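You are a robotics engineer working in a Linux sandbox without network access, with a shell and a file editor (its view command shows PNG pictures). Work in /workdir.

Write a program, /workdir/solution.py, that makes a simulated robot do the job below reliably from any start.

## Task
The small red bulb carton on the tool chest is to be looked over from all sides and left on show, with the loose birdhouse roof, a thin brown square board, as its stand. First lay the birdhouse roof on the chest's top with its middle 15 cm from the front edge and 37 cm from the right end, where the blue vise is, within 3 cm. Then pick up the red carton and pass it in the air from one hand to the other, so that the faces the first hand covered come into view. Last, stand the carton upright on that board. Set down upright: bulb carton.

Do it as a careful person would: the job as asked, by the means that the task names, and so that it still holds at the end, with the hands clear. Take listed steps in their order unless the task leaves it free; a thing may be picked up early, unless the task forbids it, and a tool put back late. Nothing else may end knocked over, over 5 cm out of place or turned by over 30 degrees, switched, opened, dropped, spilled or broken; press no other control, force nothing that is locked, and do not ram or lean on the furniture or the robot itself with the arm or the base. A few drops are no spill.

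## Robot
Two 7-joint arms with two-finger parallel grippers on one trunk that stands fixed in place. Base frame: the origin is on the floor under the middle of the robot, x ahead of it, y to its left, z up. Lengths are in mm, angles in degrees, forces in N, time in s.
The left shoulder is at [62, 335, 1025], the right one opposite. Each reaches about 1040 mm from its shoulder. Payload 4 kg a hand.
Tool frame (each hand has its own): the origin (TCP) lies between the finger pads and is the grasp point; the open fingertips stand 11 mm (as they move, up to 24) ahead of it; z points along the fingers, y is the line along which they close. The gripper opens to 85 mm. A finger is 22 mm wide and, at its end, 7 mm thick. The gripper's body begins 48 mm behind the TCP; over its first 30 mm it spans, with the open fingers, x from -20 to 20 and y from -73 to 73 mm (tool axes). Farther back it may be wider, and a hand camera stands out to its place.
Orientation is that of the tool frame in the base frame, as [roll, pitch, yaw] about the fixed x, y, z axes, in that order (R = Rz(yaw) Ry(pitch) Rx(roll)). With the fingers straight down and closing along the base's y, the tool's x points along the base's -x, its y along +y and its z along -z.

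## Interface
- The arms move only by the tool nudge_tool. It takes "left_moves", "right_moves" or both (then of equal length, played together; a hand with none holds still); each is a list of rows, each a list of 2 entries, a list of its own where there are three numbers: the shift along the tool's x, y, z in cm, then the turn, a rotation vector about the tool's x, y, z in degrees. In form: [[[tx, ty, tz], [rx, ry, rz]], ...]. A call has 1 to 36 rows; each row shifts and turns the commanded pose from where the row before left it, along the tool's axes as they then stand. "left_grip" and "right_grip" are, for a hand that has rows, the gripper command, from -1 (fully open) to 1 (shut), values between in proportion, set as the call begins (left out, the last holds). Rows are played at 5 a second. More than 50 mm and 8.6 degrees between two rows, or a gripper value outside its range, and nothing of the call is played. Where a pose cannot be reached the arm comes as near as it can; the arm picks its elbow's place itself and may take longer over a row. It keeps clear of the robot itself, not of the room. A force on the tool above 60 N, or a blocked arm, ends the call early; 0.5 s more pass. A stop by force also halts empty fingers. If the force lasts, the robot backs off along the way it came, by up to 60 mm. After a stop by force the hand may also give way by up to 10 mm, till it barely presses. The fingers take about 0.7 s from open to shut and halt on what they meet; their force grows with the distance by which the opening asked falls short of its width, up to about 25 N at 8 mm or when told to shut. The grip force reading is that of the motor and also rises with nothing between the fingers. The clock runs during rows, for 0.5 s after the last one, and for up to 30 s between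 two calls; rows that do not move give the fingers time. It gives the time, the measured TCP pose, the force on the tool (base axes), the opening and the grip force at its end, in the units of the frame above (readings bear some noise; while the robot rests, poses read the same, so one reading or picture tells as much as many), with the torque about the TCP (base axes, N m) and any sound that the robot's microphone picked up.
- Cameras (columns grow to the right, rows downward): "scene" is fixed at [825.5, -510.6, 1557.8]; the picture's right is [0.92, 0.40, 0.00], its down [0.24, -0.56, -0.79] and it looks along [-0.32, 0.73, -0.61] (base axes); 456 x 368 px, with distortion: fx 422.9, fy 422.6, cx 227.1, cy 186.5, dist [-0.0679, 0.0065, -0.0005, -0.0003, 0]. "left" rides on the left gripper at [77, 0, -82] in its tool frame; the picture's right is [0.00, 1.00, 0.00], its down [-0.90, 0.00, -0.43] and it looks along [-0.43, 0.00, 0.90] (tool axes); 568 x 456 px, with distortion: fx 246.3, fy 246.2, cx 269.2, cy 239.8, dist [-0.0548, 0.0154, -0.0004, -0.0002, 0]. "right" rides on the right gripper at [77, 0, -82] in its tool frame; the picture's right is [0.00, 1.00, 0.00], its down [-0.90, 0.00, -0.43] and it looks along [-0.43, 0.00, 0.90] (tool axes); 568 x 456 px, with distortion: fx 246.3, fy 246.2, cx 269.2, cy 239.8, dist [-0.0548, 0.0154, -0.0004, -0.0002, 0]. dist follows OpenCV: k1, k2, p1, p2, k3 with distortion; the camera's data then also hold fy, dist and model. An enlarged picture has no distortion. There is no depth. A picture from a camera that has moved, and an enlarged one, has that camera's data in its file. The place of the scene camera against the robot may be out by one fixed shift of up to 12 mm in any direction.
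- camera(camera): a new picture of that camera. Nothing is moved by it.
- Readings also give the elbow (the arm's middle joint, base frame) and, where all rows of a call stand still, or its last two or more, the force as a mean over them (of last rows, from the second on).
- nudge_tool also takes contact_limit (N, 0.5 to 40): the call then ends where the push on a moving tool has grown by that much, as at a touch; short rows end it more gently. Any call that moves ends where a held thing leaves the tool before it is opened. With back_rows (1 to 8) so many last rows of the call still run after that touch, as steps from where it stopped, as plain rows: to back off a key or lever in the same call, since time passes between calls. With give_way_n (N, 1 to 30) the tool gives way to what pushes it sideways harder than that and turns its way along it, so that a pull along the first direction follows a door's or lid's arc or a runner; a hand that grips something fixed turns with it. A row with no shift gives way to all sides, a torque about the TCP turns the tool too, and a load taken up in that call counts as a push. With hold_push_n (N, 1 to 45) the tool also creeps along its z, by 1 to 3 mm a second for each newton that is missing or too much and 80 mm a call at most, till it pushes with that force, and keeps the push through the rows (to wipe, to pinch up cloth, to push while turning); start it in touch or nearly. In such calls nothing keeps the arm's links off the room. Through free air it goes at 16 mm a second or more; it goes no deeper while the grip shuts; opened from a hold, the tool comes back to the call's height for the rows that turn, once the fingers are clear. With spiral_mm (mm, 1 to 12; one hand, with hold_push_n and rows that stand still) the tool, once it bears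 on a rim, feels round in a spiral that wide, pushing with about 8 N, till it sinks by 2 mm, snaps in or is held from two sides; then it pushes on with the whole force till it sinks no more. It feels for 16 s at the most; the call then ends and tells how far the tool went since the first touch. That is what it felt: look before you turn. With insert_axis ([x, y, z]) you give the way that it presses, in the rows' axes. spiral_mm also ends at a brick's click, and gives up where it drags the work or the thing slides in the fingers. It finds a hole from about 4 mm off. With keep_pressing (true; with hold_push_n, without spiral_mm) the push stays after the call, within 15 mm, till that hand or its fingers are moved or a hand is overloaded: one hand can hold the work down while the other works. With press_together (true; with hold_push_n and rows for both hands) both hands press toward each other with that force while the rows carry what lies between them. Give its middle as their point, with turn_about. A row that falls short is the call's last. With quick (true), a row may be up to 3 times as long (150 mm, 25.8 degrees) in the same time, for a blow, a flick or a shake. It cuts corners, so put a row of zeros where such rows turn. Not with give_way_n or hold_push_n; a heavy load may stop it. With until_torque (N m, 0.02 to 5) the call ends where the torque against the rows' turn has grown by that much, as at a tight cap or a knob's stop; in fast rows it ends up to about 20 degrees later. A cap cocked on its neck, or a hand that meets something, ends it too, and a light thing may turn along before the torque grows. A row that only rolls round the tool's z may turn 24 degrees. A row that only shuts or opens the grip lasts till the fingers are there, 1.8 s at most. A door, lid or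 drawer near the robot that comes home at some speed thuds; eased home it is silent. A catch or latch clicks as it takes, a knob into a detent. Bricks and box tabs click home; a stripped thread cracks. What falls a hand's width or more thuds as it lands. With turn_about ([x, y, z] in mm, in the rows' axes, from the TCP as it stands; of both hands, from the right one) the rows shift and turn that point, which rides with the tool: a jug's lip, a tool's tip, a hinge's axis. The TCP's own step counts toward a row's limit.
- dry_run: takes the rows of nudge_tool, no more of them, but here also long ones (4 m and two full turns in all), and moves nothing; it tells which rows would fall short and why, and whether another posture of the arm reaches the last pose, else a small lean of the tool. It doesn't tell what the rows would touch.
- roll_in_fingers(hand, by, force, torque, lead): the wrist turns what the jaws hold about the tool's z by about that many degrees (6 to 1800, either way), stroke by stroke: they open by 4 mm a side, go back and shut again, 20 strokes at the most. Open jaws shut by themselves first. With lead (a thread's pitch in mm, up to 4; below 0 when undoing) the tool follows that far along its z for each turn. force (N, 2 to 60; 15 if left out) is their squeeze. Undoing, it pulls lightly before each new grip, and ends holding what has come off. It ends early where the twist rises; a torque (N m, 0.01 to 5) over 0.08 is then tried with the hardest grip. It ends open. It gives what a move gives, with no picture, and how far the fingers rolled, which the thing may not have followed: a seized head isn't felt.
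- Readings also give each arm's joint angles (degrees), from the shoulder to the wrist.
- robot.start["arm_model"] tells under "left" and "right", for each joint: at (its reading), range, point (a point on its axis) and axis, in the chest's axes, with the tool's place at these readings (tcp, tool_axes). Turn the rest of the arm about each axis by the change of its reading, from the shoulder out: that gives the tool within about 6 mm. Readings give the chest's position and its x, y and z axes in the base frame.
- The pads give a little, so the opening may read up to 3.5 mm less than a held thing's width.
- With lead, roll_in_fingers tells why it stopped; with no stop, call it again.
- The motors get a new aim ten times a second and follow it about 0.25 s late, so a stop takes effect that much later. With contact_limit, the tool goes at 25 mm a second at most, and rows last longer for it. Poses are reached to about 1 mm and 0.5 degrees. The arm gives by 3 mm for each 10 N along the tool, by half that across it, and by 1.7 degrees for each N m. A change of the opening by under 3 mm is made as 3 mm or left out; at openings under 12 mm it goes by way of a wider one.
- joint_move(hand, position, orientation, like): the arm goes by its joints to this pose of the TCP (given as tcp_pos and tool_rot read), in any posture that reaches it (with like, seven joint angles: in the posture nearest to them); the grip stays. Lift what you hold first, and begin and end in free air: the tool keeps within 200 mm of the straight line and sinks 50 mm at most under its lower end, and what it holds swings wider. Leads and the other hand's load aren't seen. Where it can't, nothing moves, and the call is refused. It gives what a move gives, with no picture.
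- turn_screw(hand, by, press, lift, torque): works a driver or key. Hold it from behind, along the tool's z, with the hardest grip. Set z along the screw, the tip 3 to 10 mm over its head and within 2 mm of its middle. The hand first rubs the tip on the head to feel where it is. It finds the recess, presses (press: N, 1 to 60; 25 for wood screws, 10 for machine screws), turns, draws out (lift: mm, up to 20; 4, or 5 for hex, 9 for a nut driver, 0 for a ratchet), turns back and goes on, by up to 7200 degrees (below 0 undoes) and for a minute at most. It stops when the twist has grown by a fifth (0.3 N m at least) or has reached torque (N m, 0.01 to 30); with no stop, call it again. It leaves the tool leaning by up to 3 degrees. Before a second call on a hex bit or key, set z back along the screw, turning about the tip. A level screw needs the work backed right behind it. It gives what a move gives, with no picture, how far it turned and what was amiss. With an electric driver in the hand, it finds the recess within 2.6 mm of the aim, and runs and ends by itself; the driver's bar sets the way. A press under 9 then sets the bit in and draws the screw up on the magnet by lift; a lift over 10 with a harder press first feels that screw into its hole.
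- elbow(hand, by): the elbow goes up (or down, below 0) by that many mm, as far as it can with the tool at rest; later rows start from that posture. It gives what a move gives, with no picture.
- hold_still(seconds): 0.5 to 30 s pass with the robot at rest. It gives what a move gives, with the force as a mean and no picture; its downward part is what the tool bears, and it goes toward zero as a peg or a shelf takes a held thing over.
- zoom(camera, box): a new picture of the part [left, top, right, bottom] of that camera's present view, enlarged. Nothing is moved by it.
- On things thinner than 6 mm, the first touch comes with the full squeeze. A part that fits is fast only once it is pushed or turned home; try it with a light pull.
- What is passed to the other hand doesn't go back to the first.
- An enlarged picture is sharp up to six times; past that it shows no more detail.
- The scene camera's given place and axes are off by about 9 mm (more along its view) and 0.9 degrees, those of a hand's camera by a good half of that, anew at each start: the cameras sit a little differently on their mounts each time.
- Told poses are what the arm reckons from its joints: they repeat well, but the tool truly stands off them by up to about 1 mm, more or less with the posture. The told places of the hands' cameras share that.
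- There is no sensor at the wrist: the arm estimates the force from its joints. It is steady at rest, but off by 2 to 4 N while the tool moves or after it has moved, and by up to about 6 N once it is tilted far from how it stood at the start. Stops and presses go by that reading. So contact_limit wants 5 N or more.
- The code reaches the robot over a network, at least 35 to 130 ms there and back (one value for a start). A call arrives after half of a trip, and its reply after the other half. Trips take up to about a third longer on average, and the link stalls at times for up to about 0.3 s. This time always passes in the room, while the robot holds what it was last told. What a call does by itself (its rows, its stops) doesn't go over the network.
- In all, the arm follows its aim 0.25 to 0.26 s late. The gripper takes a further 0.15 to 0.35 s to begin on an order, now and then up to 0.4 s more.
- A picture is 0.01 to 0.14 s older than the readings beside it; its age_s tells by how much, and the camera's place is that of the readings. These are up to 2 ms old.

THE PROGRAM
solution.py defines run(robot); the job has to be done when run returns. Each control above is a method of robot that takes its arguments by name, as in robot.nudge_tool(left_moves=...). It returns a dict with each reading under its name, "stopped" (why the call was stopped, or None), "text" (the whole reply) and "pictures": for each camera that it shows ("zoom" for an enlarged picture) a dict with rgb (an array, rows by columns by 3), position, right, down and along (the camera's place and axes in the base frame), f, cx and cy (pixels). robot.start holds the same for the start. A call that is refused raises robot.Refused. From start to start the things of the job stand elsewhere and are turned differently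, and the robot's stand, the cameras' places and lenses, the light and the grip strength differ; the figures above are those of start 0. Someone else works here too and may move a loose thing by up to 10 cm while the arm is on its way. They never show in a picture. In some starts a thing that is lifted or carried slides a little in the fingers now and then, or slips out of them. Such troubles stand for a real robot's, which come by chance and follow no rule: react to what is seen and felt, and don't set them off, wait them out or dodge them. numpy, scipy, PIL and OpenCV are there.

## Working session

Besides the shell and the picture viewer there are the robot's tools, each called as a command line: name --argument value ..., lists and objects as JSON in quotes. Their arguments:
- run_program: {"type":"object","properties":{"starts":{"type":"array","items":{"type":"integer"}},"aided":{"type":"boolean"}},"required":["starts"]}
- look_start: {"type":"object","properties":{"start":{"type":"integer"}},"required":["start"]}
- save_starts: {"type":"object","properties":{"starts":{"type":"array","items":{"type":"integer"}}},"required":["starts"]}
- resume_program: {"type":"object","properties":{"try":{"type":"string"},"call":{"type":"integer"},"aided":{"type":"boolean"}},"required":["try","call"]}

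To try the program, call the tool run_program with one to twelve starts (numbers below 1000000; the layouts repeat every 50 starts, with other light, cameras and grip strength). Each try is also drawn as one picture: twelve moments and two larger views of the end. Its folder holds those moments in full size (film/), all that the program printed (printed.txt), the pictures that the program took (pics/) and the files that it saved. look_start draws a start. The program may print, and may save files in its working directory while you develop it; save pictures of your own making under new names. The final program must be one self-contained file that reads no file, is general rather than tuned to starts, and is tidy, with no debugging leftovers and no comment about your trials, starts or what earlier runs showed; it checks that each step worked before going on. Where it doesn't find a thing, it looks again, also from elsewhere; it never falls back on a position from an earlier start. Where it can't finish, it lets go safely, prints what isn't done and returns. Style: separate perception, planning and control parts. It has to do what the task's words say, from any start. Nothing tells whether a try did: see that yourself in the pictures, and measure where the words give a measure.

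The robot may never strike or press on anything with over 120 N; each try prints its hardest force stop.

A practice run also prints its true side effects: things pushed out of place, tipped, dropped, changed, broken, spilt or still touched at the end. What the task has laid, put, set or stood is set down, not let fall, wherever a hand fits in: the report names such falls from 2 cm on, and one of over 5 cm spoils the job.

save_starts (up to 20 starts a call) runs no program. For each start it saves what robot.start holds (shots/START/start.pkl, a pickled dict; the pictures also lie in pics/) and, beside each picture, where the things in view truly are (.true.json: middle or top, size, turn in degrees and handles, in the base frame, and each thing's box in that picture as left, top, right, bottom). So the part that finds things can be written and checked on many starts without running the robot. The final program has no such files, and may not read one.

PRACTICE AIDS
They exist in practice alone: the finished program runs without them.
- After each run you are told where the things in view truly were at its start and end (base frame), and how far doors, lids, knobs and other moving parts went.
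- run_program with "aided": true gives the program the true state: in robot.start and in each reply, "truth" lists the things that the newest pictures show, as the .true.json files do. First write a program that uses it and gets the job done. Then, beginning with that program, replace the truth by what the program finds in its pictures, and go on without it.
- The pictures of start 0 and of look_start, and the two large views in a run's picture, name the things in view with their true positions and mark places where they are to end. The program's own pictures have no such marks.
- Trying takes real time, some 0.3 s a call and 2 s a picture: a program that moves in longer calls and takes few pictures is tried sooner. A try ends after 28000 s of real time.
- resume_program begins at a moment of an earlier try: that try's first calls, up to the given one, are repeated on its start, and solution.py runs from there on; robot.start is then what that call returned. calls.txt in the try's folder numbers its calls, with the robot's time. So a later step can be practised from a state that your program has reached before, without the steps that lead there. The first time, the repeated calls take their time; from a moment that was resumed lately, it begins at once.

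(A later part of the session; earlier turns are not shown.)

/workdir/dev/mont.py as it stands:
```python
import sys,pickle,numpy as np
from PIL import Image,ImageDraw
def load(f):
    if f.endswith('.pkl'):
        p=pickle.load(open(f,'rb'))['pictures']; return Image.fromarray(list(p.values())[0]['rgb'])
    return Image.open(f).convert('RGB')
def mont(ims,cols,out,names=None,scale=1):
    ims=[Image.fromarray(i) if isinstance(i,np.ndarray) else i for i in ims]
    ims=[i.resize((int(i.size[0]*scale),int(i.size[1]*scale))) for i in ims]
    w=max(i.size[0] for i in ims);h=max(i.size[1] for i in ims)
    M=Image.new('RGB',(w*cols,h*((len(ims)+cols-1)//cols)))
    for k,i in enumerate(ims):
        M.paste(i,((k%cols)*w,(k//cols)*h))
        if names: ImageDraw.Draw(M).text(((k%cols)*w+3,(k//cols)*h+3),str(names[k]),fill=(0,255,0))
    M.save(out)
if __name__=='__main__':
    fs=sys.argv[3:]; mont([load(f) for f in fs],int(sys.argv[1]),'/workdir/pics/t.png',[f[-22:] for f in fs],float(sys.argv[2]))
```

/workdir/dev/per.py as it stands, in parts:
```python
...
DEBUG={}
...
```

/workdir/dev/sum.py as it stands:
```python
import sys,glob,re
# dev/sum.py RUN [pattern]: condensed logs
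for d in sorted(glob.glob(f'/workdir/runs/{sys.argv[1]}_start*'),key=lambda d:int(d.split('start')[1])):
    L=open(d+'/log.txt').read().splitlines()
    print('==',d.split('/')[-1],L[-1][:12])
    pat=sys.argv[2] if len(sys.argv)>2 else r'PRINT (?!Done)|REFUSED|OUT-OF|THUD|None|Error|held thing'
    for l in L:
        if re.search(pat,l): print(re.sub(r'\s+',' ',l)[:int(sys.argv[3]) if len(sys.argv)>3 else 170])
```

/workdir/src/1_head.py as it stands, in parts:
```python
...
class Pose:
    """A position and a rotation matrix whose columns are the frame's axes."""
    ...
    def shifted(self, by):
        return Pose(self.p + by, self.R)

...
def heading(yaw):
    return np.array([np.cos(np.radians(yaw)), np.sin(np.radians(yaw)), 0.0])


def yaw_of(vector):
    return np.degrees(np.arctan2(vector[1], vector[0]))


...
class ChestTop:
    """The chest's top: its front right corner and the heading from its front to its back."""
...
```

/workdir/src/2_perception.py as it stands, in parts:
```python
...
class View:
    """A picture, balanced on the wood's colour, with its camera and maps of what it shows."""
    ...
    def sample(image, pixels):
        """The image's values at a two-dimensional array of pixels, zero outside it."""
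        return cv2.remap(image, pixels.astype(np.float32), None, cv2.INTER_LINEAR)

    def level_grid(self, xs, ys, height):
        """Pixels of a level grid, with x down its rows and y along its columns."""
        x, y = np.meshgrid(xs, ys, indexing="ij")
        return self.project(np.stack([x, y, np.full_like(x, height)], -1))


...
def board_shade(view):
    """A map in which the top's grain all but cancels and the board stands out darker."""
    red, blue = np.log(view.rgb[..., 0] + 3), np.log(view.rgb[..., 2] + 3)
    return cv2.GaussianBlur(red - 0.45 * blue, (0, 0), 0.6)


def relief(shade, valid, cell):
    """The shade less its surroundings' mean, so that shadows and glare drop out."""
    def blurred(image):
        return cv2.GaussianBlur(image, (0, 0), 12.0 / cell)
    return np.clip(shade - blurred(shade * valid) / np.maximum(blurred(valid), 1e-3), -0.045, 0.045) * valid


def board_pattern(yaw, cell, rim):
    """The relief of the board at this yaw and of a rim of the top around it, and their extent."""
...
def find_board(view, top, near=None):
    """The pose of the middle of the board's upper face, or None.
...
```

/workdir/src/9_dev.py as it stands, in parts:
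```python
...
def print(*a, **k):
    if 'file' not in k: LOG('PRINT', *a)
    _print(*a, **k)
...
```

```bash
cd /workdir; python3 dev/sum.py 010 '> find_(top|board|rest)|PRINT|OUT-OF|THUD' 125 | sed 's/tilt 0.0\/0 //; s/{.merit.: //; s/{.board.: //; s/} [0-9.]*s//; s/find_//'; sed -n '/\[ 6[2-9]/,/\[ 8[0-9]/p' runs/010_start17/log.txt | tr -s ' ' | cut -c1-150 | head -50
```

```text
== 010_start1 [ 79  113.5]
[ 14 25.2] > top_height 930.2 {
[ 17 28.4] > top [ 621.1 -464.9 930.2] yaw 0.35 goal [768.8 -84. 941.2] vs mark [-1.2 -4. ] {
[ 20 32.7] > board [814.9 32.5 941.2] err [0.9 4.5 0.2] yaw 0.0 0.92
[ 23 36.5] > board [816.2 30.1 941.2] err [2.2 2.1 0.2] yaw 0.0 0.9
[ 30 46.4] > board [768.9 -83. 941.2] err [2.9 2. 0.2] yaw 0.0 0.9
[ 34 52.7] > resting_carton [823.7 287.6 986.4] err [ 1.7 -1.4 1.4] yaw -1.8 1.06
[ 37 57.3] > resting_carton [823.2 288.9 986.1] err [ 1.2 -0.1 1.1] yaw -0.9 tilt 0.1/0 1.47
[ 41 62.0] > resting_carton [822.9 288.7 985.3] err [ 0.9 -0.3 0.3] yaw -0.4 tilt 0.2/0 1.46
[ 49 76.5] > board [768.9 -81.5 941.2] err [2.9 3.5 0.2] yaw 0.0 0.89
[ 70 101.3] > board None 0.1
[ 76 109.2] > resting_carton [768.2 -82.7 996.8] err [0.2 3.3 0.8] yaw -0.3 tilt 0.1/0 1.45
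[ 79 113.5] > board [753.9 -83. 941.2] err [-12.1 2. 0.2] yaw -1.5 0.51
[ 79 113.5] PRINT Done: the carton stands on the birdhouse roof.
== 010_start2 [ 86  127.7]
[ 14 25.6] > top_height 931.6 {
[ 17 28.9] > top [ 574.4 -518.2 931.6] yaw -0.19 goal [ 725.6 -138.7 942.6] vs mark [ 5.6 -8.7] {
[ 20 32.3] > board [709.8 119.6 942.6] err [3.8 0.6 1.6] yaw -0.5 0.94
[ 23 36.2] > board [707.3 117. 942.6] err [ 1.3 -2. 1.6] yaw -0.5 0.93
[ 30 49.9] > board [ 733. -132.2 942.6] err [ 3. -3.2 1.6] yaw -0.5 0.9
[ 37 58.3] > board [ 728. -137.9 942.6] err [ 3. -3.9 1.6] yaw -0.5 0.9
[ 41 64.8] > resting_carton [945.9 419.5 987.5] err [-5.1 0.5 2.5] yaw -0.5 tilt 0.1/0 1.25
[ 44 69.5] > resting_carton [948.8 421.1 985.8] err [-2.2 2.1 0.8] yaw -0.0 tilt 0.1/0 1.4
[ 48 74.0] > resting_carton [949.9 420.5 983.9] err [-1.1 1.5 -1.1] yaw -0.0 tilt 0.1/0 1.33
[ 56 89.3] > board [ 728. -136.4 942.6] err [ 3. -2.4 1.6] yaw -0.5 0.9
[ 77 115.7] > board None 0.05
[ 83 123.5] > resting_carton [ 727.8 -138.9 997.3] err [ 1.8 -3.9 1.3] yaw -0.1 tilt 0.2/0 1.31
[ 86 127.7] > board [ 728. -137.9 942.6] err [ 3. -3.9 1.6] yaw -0.5 0.55
[ 86 127.7] PRINT Done: the carton stands on the birdhouse roof.
== 010_start4 [ 79  121.2]
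[ 14 25.9] > top_height 933.4 {
[ 17 29.4] > top [ 573.6 -469.8 933.4] yaw 0.39 goal [721. -88.8 944.4] vs mark [ 1. -8.8] {
[ 20 33.2] > board [733.5 146. 944.4] err [-0.5 -3. 3.4] yaw 0.5 0.95
[ 23 36.7] > board [732.6 147.6 944.4] err [-1.4 -1.4 3.4] yaw -1.0 0.93
[ 30 50.3] > board [723.6 -86.4 944.4] err [-0.4 -3.4 3.4] yaw -0.5 0.9
[ 34 57.3] > resting_carton [787.5 464.7 989.5] err [-1.5 -1.3 4.5] yaw -1.0 tilt 0.1/0 1.4
[ 37 61.4] > resting_carton [788.9 466.8 987.7] err [-0.1 0.8 2.7] yaw -0.5 tilt 0.1/0 1.49
[ 41 65.8] > resting_carton [789.3 466.6 985.6] err [0.3 0.6 0.6] yaw -0.0 tilt 0.1/0 1.48
[ 49 80.3] > board [722.1 -84.9 944.4] err [-1.9 -1.9 3.4] yaw -0.5 0.9
[ 70 108.6] > board None 0.1
[ 76 116.9] > resting_carton [722.9 -86.4 996.2] err [ 1.9 -1.4 0.2] yaw -0.2 tilt 0.2/0 1.29
[ 79 121.2] > board [723.6 -89.4 944.4] err [-0.4 -6.4 3.4] yaw -0.5 0.51
[ 79 121.2] PRINT Done: the carton stands on the birdhouse roof.
== 010_start6 [ 78  111.4]
[ 14 25.1] > top_height 931.4 {
[ 17 28.3] > top [ 573.3 -472.2 931.4] yaw 0.31 goal [721.2 -91.4 942.4] vs mark [ 1.2 -11.4] {
[ 20 32.4] > board [640.3 -49. 942.4] err [ 4.3 -5. 1.4] yaw 1.5 0.86
[ 23 36.1] > board [638.1 -47.1 942.4] err [ 2.1 -3.1 1.4] yaw -0.0 0.88
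[ 30 47.0] > board [718.8 -91. 942.4] err [ 2.8 -4. 1.4] yaw 0.5 0.91
[ 34 53.4] > resting_carton [813.9 364.2 986.8] err [0.9 0.2 1.8] yaw -1.2 tilt 0.1/0 1.43
[ 37 57.3] > resting_carton [814.1 363.9 985.3] err [ 1.1 -0.1 0.3] yaw -0.5 tilt 0.1/0 1.4
[ 41 61.5] > resting_carton [813.5 363.1 984.6] err [ 0.5 -0.9 -0.4] yaw -0.5 tilt 0.1/0 1.39
[ 49 74.3] > board [718.8 -92.5 942.4] err [ 2.8 -5.5 1.4] yaw 0.5 0.89
[ 69 98.2] > board None 0.03
[ 75 106.5] > resting_carton [718. -89.4 997.2] err [1. 0.6 1.2] yaw 2.0 1.32
[ 78 111.4] > board [720.3 -94. 942.4] err [ 4.3 -7. 1.4] yaw 0.5 0.53
[ 78 111.4] PRINT Done: the carton stands on the birdhouse roof.
== 010_start17 [108  159.9]
[ 14 26.1] > top_height 935.9 {
[ 17 29.5] > top [ 573.4 -468.7 935.9] yaw 0.62 goal [719.2 -87.1 946.9] vs mark [-0.8 -7.1] {
[ 20 33.3] > board [670. 1.4 946.9] err [-1. 4.4 5.9] yaw 1.5 0.91
[ 23 36.3] > board [669. -2.7 946.9] err [-2. 0.3 5.9] yaw 0.0 0.92
[ 30 47.8] > board [717.9 -83.6 946.9] err [-2.1 1.4 5.9] yaw 0.5 0.91
[ 34 54.6] > resting_carton [976. 404.9 988.8] err [ 4. -4.1 3.8] yaw -12.2 1.26
[ 37 59.3] > resting_carton [972.1 410.8 989. ] err [0.1 1.8 4. ] yaw -1.0 tilt 0.1/0 1.39
[ 41 63.5] > resting_carton [972.5 410.4 985.7] err [0.5 1.4 0.7] yaw -0.6 tilt 0.2/0 1.34
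[ 49 77.8] > board [717.9 -85.1 946.9] err [-2.1 -0.1 5.9] yaw 0.5 0.91
[ 70 105.6] > board None 0.12
[ 72 109.1] PRINT Trying again, as the carton did not meet the birdhouse roof.
[ 80 121.2] > resting_carton [ 717.2 -80.8 1001.6] err [-0.8 2.2 5.6] yaw 0.5 tilt 0.1/0 1.24
[ 83 127.5] > resting_carton [717. -82.9 997.5] err [-1. 0.1 1.5] yaw 1.0 tilt 0.2/0 1.39
[ 87 132.5] > resting_carton [717.5 -83. 996.2] err [-0.5 0. 0.2] yaw 0.8 1.31
[ 99 147.1] > board None 0.11
[105 155.7] > resting_carton [718.3 -82.3 996.5] err [-0.7 -0.3 0.5] yaw 0.5 1.32
[108 159.9] > board [714.9 -82.1 946.9] err [-5.1 2.9 5.9] yaw 2.0 0.53
[108 159.9] PRINT Done: the carton stands on the birdhouse roof.
== 010_start27 [ 78  112.6]
[ 14 24.9] > top_height 933.1 {
[ 17 28.1] > top [ 575.1 -469.8 933.1] yaw 0.40 goal [722.4 -88.7 944.1] vs mark [ 2.4 -8.7] {
[ 20 32.4] > board [786. -54.4 944.1] err [-0. -1.4 3.1] yaw 0.0 0.91
[ 23 36.3] > board [787.8 -56.6 944.1] err [ 1.8 -3.6 3.1] yaw 0.0 0.89
[ 30 46.1] > board [726.6 -88.2 944.1] err [ 2.6 -5.2 3.1] yaw -0.0 0.89
[ 34 53.3] > resting_carton [621.9 225.2 982.4] err [ 0.9 0.2 -2.6] yaw -0.2 1.25
[ 37 58.3] > resting_carton [622.5 224.8 980.3] err [ 1.5 -0.2 -4.7] yaw 0.1 tilt 0.1/0 1.36
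[ 41 62.9] > resting_carton [622.7 224.6 980.2] err [ 1.7 -0.4 -4.8] yaw -0.0 tilt 0.1/0 1.33
[ 49 76.8] > board [725.1 -86.7 944.1] err [ 1.1 -3.7 3.1] yaw -0.0 0.9
[ 69 100.8] > board None 0.06
[ 75 108.6] > resting_carton [725.7 -87.7 996.2] err [ 1.7 -1.7 0.2] yaw -0.1 1.31
[ 78 112.6] > board [725.1 -88.2 944.1] err [ 1.1 -5.2 3.1] yaw -0.0 0.55
[ 78 112.6] PRINT Done: the carton stands on the birdhouse roof.
[ 1 7.8] joint l 0 [ 650.2 379.9 1230.3] yaw 2 lean 55 op 85.1 0.1 F [-1.6 0.1 -0.6] j [-2 4 5 93 -9 29 10] 
[ 2 8.6] nudge l 1 [ 650.3 380. 1229.9] yaw 3 lean 55 op 85.1 0.0 F [-2.3 0. -0.1] j [-2 4 5 93 -7 28 8] 
[ 4 9.7] > find_mount [ 2.3 -2.4 -7.4] [-0. -0. 0.] {} 0.1s
[ 5 19.4] joint r 0 [ 650.2 -79.7 1230. ] yaw 14 lean 55 op 85.1 0.1 F [ 1.5 -2.7 -1.7] j [ 28 11 -1 85 22 32 -28] 
[ 6 20.2] nudge r 1 [ 650. -79.8 1229.9] yaw 14 lean 55 op 85.1 0.1 F [ 0.8 -1.9 0.8] j [ 28 11 0 85 23 32 -29] 
[ 8 21.4] > find_mount [-3. -0. 10.1] [-0. -0.1 0.2] {} 0.0s
[ 9 22.3] nudge r 1 [ 649. -80. 1229.9] yaw 14 lean 55 op 85.1 0.0 F [ 0.7 -1.3 -0.3] j [ 28 11 -1 84 22 33 -27] 
[ 12 25.0] nudge r 3 [ 539.1 -80.6 1230.1] yaw 14 lean 55 op 85.1 0.1 F [ 2.7 -0.6 0.6] j [ 35 -2 -3 98 34 36 -43] 
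[ 14 26.1] > find_top_height 935.9 {} 0.1s
[ 15 28.4] nudge r 7 [ 559.9 -380.2 1220. ] yaw 0 lean 25 op 85.1 0.0 F [ 0.3 -1.1 0.6] j [ 16 9 30 71 -10 77 13] 
[ 17 29.5] > find_top [ 573.4 -468.7 935.9] yaw 0.62 goal [719.2 -87.1 946.9] vs mark [-0.8 -7.1] {} 0.1s
[ 18 32.2] nudge r 9 [ 548.2 -18.3 1236.9] yaw 16 lean 40 op 85.1 0.1 F [ 0.8 -1.3 0. ] j [ 47 11 9 73 15 60 -26] 
[ 20 33.3] > find_board [670. 1.4 946.9] err [-1. 4.4 5.9] yaw 1.5 tilt 0.0/0 {'board': 0.91} 0.2s
[ 21 35.2] nudge r 5 [ 585.4 -30.1 1045.9] yaw 20 lean 35 op 85.1 0.1 F [-0.2 -1. 1.1] j [ 40 20 10 94 6 33 -16] 
[ 23 36.3] > find_board [669. -2.7 946.9] err [-2. 0.3 5.9] yaw 0.0 tilt 0.0/0 {'board': 0.92} 0.2s
[ 24 38.6] nudge r 3 [670.7 -1.5 983.2] yaw 20 lean 35 op 85.1 0.0 F [ 1. -1.3 0.1] j [ 35 34 7 82 3 30 -13] 
[ 25 41.5] nudge r 11 {'contact_limit': 6.0} [671.2 -1. 955.3] yaw 20 lean 35 op 85.1 0.4 F [ 0.6 -1.1 2.4] j [ 36 36 8 84 4 26 -13] STOP stopped in r
[ 26 43.9] nudge r 9 {'hold_push_n': 8.0} [722.3 -83. 955.3] yaw 20 lean 35 op 85.7 0.8 F [-0.7 0.4 7.6] j [20 37 -1 82 1 25 -1] 
[ 26 43.9] TRUTH birdhouse roof [720.0, -84.0, 935.0] 155.0 0
[ 27 44.7] nudge r 1 [721.8 -85.1 986.7] yaw 20 lean 35 op 85.1 0.1 F [ 0.3 -1.7 -1.2] j [20 35 -1 79 1 31 -1] 
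[ 27 44.7] TRUTH birdhouse roof [720.0, -85.0, 935.0] 154.0 0
[ 28 46.7] nudge r 3 [ 631.9 -109.7 1046. ] yaw 14 lean 35 op 85.1 0.0 F [ 1. -1. 0.2] j [ 28 20 6 92 6 33 -12] 
[ 30 47.8] > find_board [717.9 -83.6 946.9] err [-2.1 1.4 5.9] yaw 0.5 tilt 0.0/0 {'board': 0.91} 0.2s
[ 31 52.1] joint r 0 [ 609.7 -127. 1136.8] yaw 20 lean 75 op 85.1 0.1 F [ 2.9 -2.7 0. ] j [ 20 9 -1 126 -1 -30 1] 
[ 32 53.5] nudge l 3 [ 544.2 361.3 1236.4] yaw 2 lean 40 op 85.1 0.0 F [-2. 1.3 0.5] j [ 0 -4 5 89 -2 55 4] 
[ 34 54.6] > find_resting_carton [976. 404.9 988.8] err [ 4. -4.1 3.8] yaw -12.2 tilt 0.0/0 {'merit': 1.26} 1.2s
[ 35 58.1] nudge l 8 [ 890.9 387.6 1146.7] yaw 11 lean 55 op 85.1 0.2 F [-3.1 -0.8 -2.2] j [ 3 40 10 55 2 32 -11] 
[ 50 80.3] nudge r 5 [ 652.2 42.5 1056. ] yaw 44 lean 78 op 85.1 0.0 F [ 2.5 -1.7 -0.5] j [ 14 34 -13 112 26 -43 -8] 
[ 52 81.5] > find_held_carton [ 743.7 134.8 1036.4] err [-1.3 -0.2 0.4] yaw 0.2 tilt 0.6/0 {'merit': 1.23} 0.2s
[ 53 82.6] nudge l 1 [ 740. 143. 1072.1] yaw -45 lean 55 op 49.3 16.4 F [-2. -1.9 -0.7] j [-30 43 -57 83 6 23 38] 
[ 53 82.6] TRUTH bulb box [749.0, 134.0, 1035.0] 135.0 0
[ 54 83.6] nudge r 2 [ 703.4 90.9 1038.8] yaw 45 lean 78 op 85.1 0.1 F [ 1.5 -1.2 1.2] j [ 16 42 -14 99 27 -37 -9] 
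[ 54 83.6] TRUTH bulb box [749.0, 133.0, 1035.0] 135.0 0
[ 55 84.7] TRUTH bulb box [749.0, 134.0, 1035.0] 135.0 0
[ 56 84.7] > find_held_carton [ 747.8 133.3 1034.4] err [-1.2 -0.7 -0.6] yaw 0.6 tilt 0.5/0 {'merit': 1.22} 0.2s
[ 57 86.6] nudge r 1 [ 707.8 94.4 1037.1] yaw 46 lean 78 op 85.1 0.0 F [ 1.9 -1.8 0.5] j [ 16 43 -14 97 28 -37 -10] 
[ 57 86.6] TRUTH bulb box [749.0, 133.0, 1035.0] 135.0 0
[ 58 89.3] nudge r 6 {'contact_limit': 12.0} [ 745.6 130.7 1027.1] yaw 45 lean 78 op 85.1 0.1 F [ 2.1 -2.5 1.4] j [ 19 48 -14 87 28 -32 -10] 
[ 59 91.2] nudge r 4 {'right_grip': -0.74} [ 745.6 130.8 1027. ] yaw 45 lean 78 op 74.5 0.0 F [ 1.6 -2.3 0.8] j [ 19 48 -14 87 28 -32 -10] 
[ 60 93.0] nudge r 4 {'right_grip': -0.52} [ 745.5 130.7 1027.1] yaw 45 lean 78 op 69.2 17.3 F [ 1.5 -1.8 -0.2] j [ 19 48 -14 87 27 -32 -10] 
[ 60 93.0] TRUTH bulb box [749.0, 133.0, 1035.0] 135.0 1
[ 61 94.8] nudge l 4 {'left_grip': -0.51} [ 740. 142.6 1072.4] yaw -45 lean 55 op 64.4 0.1 F [-1.8 -1.8 0.4] j [-30 43 -57 83 6 23 38] 
[ 61 94.8] TRUTH bulb box [749.0, 134.0, 1035.0] 135.0 1
[ 62 96.6] nudge l 6 [ 669.6 211.1 1141.7] yaw -45 lean 55 op 64.4 0.1 F [ 0.5 -1.4 -0.4] j [-50 36 -71 88 0 32 43] 
[ 62 96.6] TRUTH bulb box [749.0, 134.0, 1034.0] 135.0 1
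[ 63 98.6] nudge l 4 {'left_grip': -1.0} [ 670. 211.6 1141.4] yaw -45 lean 55 op 85.1 0.2 F [-0.1 -1.4 -0.5] j [-50 36 -71 88 0 32 43] 
[ 63 98.6] TRUTH bulb box [749.0, 134.0, 1035.0] 135.0 1
[ 65 99.7] > find_held_carton [ 747.8 133.5 1033.2] err [-1.2 -0.5 -1.8] yaw 0.5 tilt 0.8/1 {'merit': 1.12} 0.2s
[ 66 103.2] nudge r 9 [ 714.9 -84.4 1029.9] yaw 0 lean 78 op 68.3 15.0 F [ 2.5 -2.6 0. ] j [ 44 38 13 110 -44 -46 16] 
[ 66 103.2] TRUTH bulb box [719.0, -84.0, 1037.0] 90.0 0
```

```bash
cd /workdir; cat > dev/cal.py <<'EOF'
# replay of perception calls saved by the dev build
from per import *
def load(f):
    name,args,T=pickle.load(open(f,'rb')); out=[]
    for a in args:
        if isinstance(a,dict) and 'pic' in a: a=View(a['pic'],Pose(a['p'],a['R']))
        elif isinstance(a,dict) and 'pose' in a: a=Pose(*a['pose'])
        elif isinstance(a,dict) and 'top' in a: a=ChestTop(*a['top'])
        out.append(a)
    return name,out,T
EOF
cat > /tmp/a.py <<'EOF'
import sys; sys.path.insert(0,'/workdir/dev')
from cal import *
import cal,per
ims=[]
for s in (1,2,4,6,17,27):
    fs=sorted(glob.glob(f'/workdir/runs/010_start{s}/c*_find_board.pkl')); fc=sorted(glob.glob(f'/workdir/runs/010_start{s}/c*_find_resting_carton.pkl'))
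    _,(v,top,near),T=load(fs[-1]); _,(v2,_),_=load(fc[-1])
    t=np.array(T['birdhouse roof']['centre'])
    for vv in (v,v2):
        b=find_board(vv,top,near); print(s,None if b is None else (b.p-t)[:2],round(DEBUG['board'],2),end=' | ')
    print()
    if s in(1,17): ims+=[np.clip(v.rgb,0,255).astype(np.uint8),np.clip(v2.rgb,0,255).astype(np.uint8)]
im=np.vstack([np.hstack(ims[:2]),np.hstack(ims[2:])]); cv2.imwrite('/workdir/pics/t.png',im[...,::-1])
EOF
python3 /tmp/a.py
```

```text
1 [-12.1   2. ] 0.51 | 1 [2.9 2. ] 0.45 | 
2 [ 3.  -3.9] 0.55 | 2 [ 1.5 -5.4] 0.48 | 
4 [-0.4 -6.4] 0.51 | 4 [-4.9  1.1] 0.45 | 
6 [ 4.3 -7. ] 0.53 | 6 [ 1.3 -2.5] 0.49 | 
17 [-5.1  2.9] 0.53 | 17 [-8.1  4.4] 0.49 | 
27 [ 1.1 -5.2] 0.55 | 27 [-1.9 -0.7] 0.52 | 
```

View /workdir/pics/t.png

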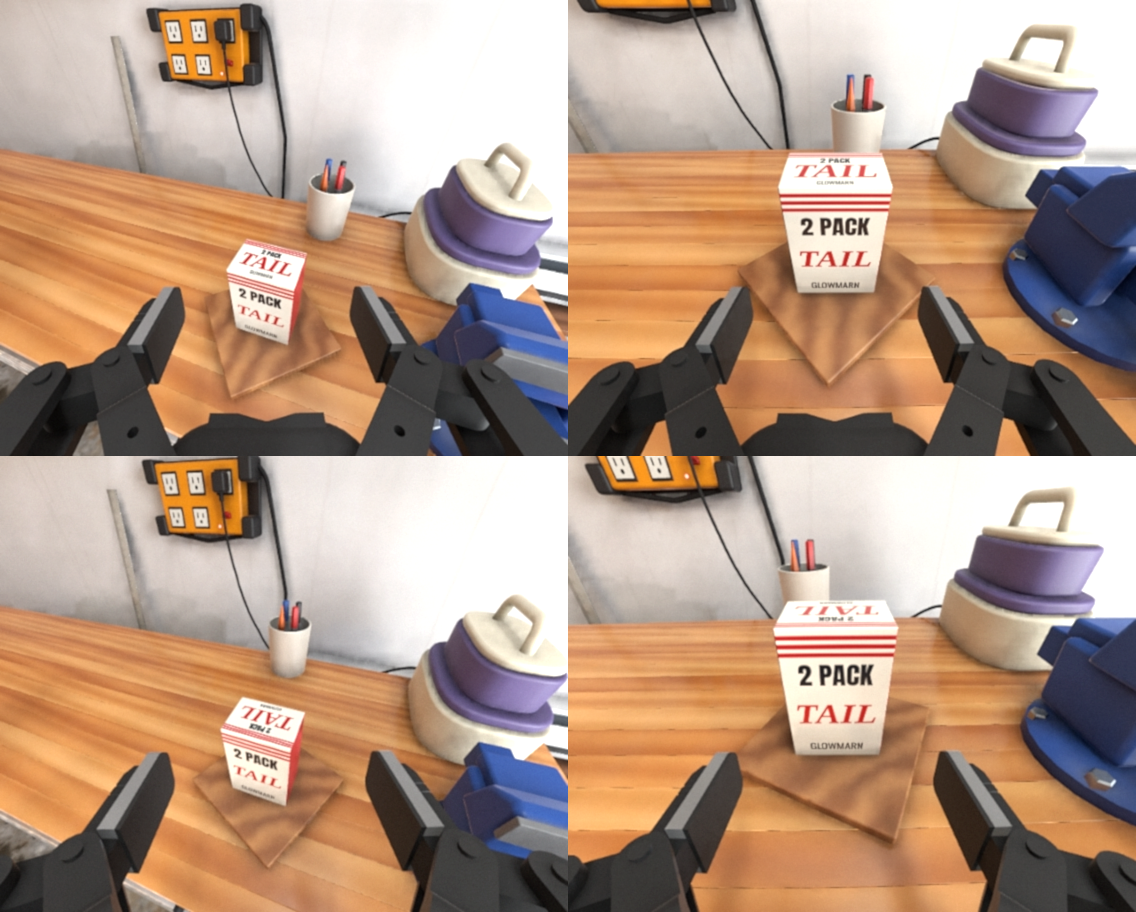

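```bash
cd /workdir; cat > /tmp/b.py <<'EOF'
import sys; sys.path.insert(0,'/workdir/dev')
from cal import *
def fb(view,top,near,rim,er,mode,span=18,floor=.35):
    shade=board_shade(view)
    usable=cv2.erode(view.wood,np.ones((3,3)))
    if er: usable=usable*(1-cv2.dilate(cv2.morphologyEx((1-view.wood),cv2.MORPH_CLOSE,np.ones((7,7))),np.ones((er,er))))
    centre,yaw=near.p,yaw_of(near.R[:,0]); cell=1.5
    steps=np.arange(-span-120.0,span+120.1,cell)
    pixels=view.level_grid(centre[0]+steps,centre[1]+steps,centre[2])
    valid=(view.sample(usable,pixels)>0.99).astype(np.float32)
    seen=relief(view.sample(shade,pixels),valid,cell)
    M=[]
    for y in yaw+np.arange(-6,6.1,1.5):
        pattern,extent=board_pattern(y,cell,rim)
        power=np.sum(pattern**2)
        if mode: power=np.maximum(cv2.matchTemplate(valid,pattern**2,cv2.TM_CCORR),floor*power)
        energy=np.maximum(cv2.matchTemplate(seen**2,extent,cv2.TM_CCORR),0.5*power)
        L=cv2.matchTemplate(seen,pattern,cv2.TM_CCORR)/np.sqrt(energy*power)
        _,sc,_,(c,r)=cv2.minMaxLoc(L); M.append((sc,centre+[r*cell-span,c*cell-span,0]))
    return max(M,key=lambda m:m[0])
D=[]
for s in (1,2,4,6,17,27):
    fs=sorted(glob.glob(f'/workdir/runs/010_start{s}/c*_find_board.pkl')); fc=sorted(glob.glob(f'/workdir/runs/010_start{s}/c*_find_resting_carton.pkl'))
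    _,(v,top,near),T=load(fs[-1]); _,(v2,_),_=load(fc[-1]); D+=[(v,top,near),(v2,top,near)]
rng=np.random.default_rng(0)
for rim,er,mode in [(-3,0,0),(-3,0,1),(-3,5,1),(6,5,1),(15,5,1),(6,9,1),(15,9,1)]:
    R=[fb(v,t,n,rim,er,mode) for v,t,n in D]
    F=[fb(v,t,n.shifted(heading(a)*d),rim,er,mode)[0] for v,t,n in D[::2] for a,d in((0,45),(90,45),(180,45),(270,45),(45,80),(200,70))]
    print(rim,er,mode,'score',np.round([r[0]*100 for r in R]).astype(int),'shift',np.round([np.linalg.norm(r[1]-d[2].p) for r,d in zip(R,D)]).astype(int),'false max',np.round(np.sort(F)[-3:]*100))
EOF
python3 /tmp/b.py
```

```text
-3 0 0 score [51 45 55 48 51 45 53 49 53 49 55 52] shift [15  0  0  2  3  6  3  2  3  7  2  6] false max [37. 37. 39.]
-3 0 1 score [73 64 79 67 71 65 74 65 73 67 75 70] shift [2 0 0 2 2 4 3 2 3 8 2 6] false max [47. 47. 50.]
-3 5 1 score [73 66 79 70 73 66 76 67 74 69 77 72] shift [2 0 0 2 3 4 3 2 3 8 2 5] false max [49. 49. 51.]
6 5 1 score [61 55 61 58 57 56 59 56 56 61 58 60] shift [14 10  4  8  4  5  5  2  9  8  3 10] false max [42. 42. 44.]
15 5 1 score [62 58 55 62 59 58 53 57 58 62 58 64] shift [12  9  3  8  3  5  4  9  4  6  5 10] false max [41. 42. 42.]
6 9 1 score [60 57 61 59 59 58 61 57 58 62 60 61] shift [14 10  4  8  4  5  5  2 11  8  5  9] false max [43. 43. 45.]
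15 9 1 score [61 60 55 62 60 59 53 57 58 63 59 64] shift [12  9  3  8  3  5  4  9  4  6  5  9] false max [42. 42. 44.]
```

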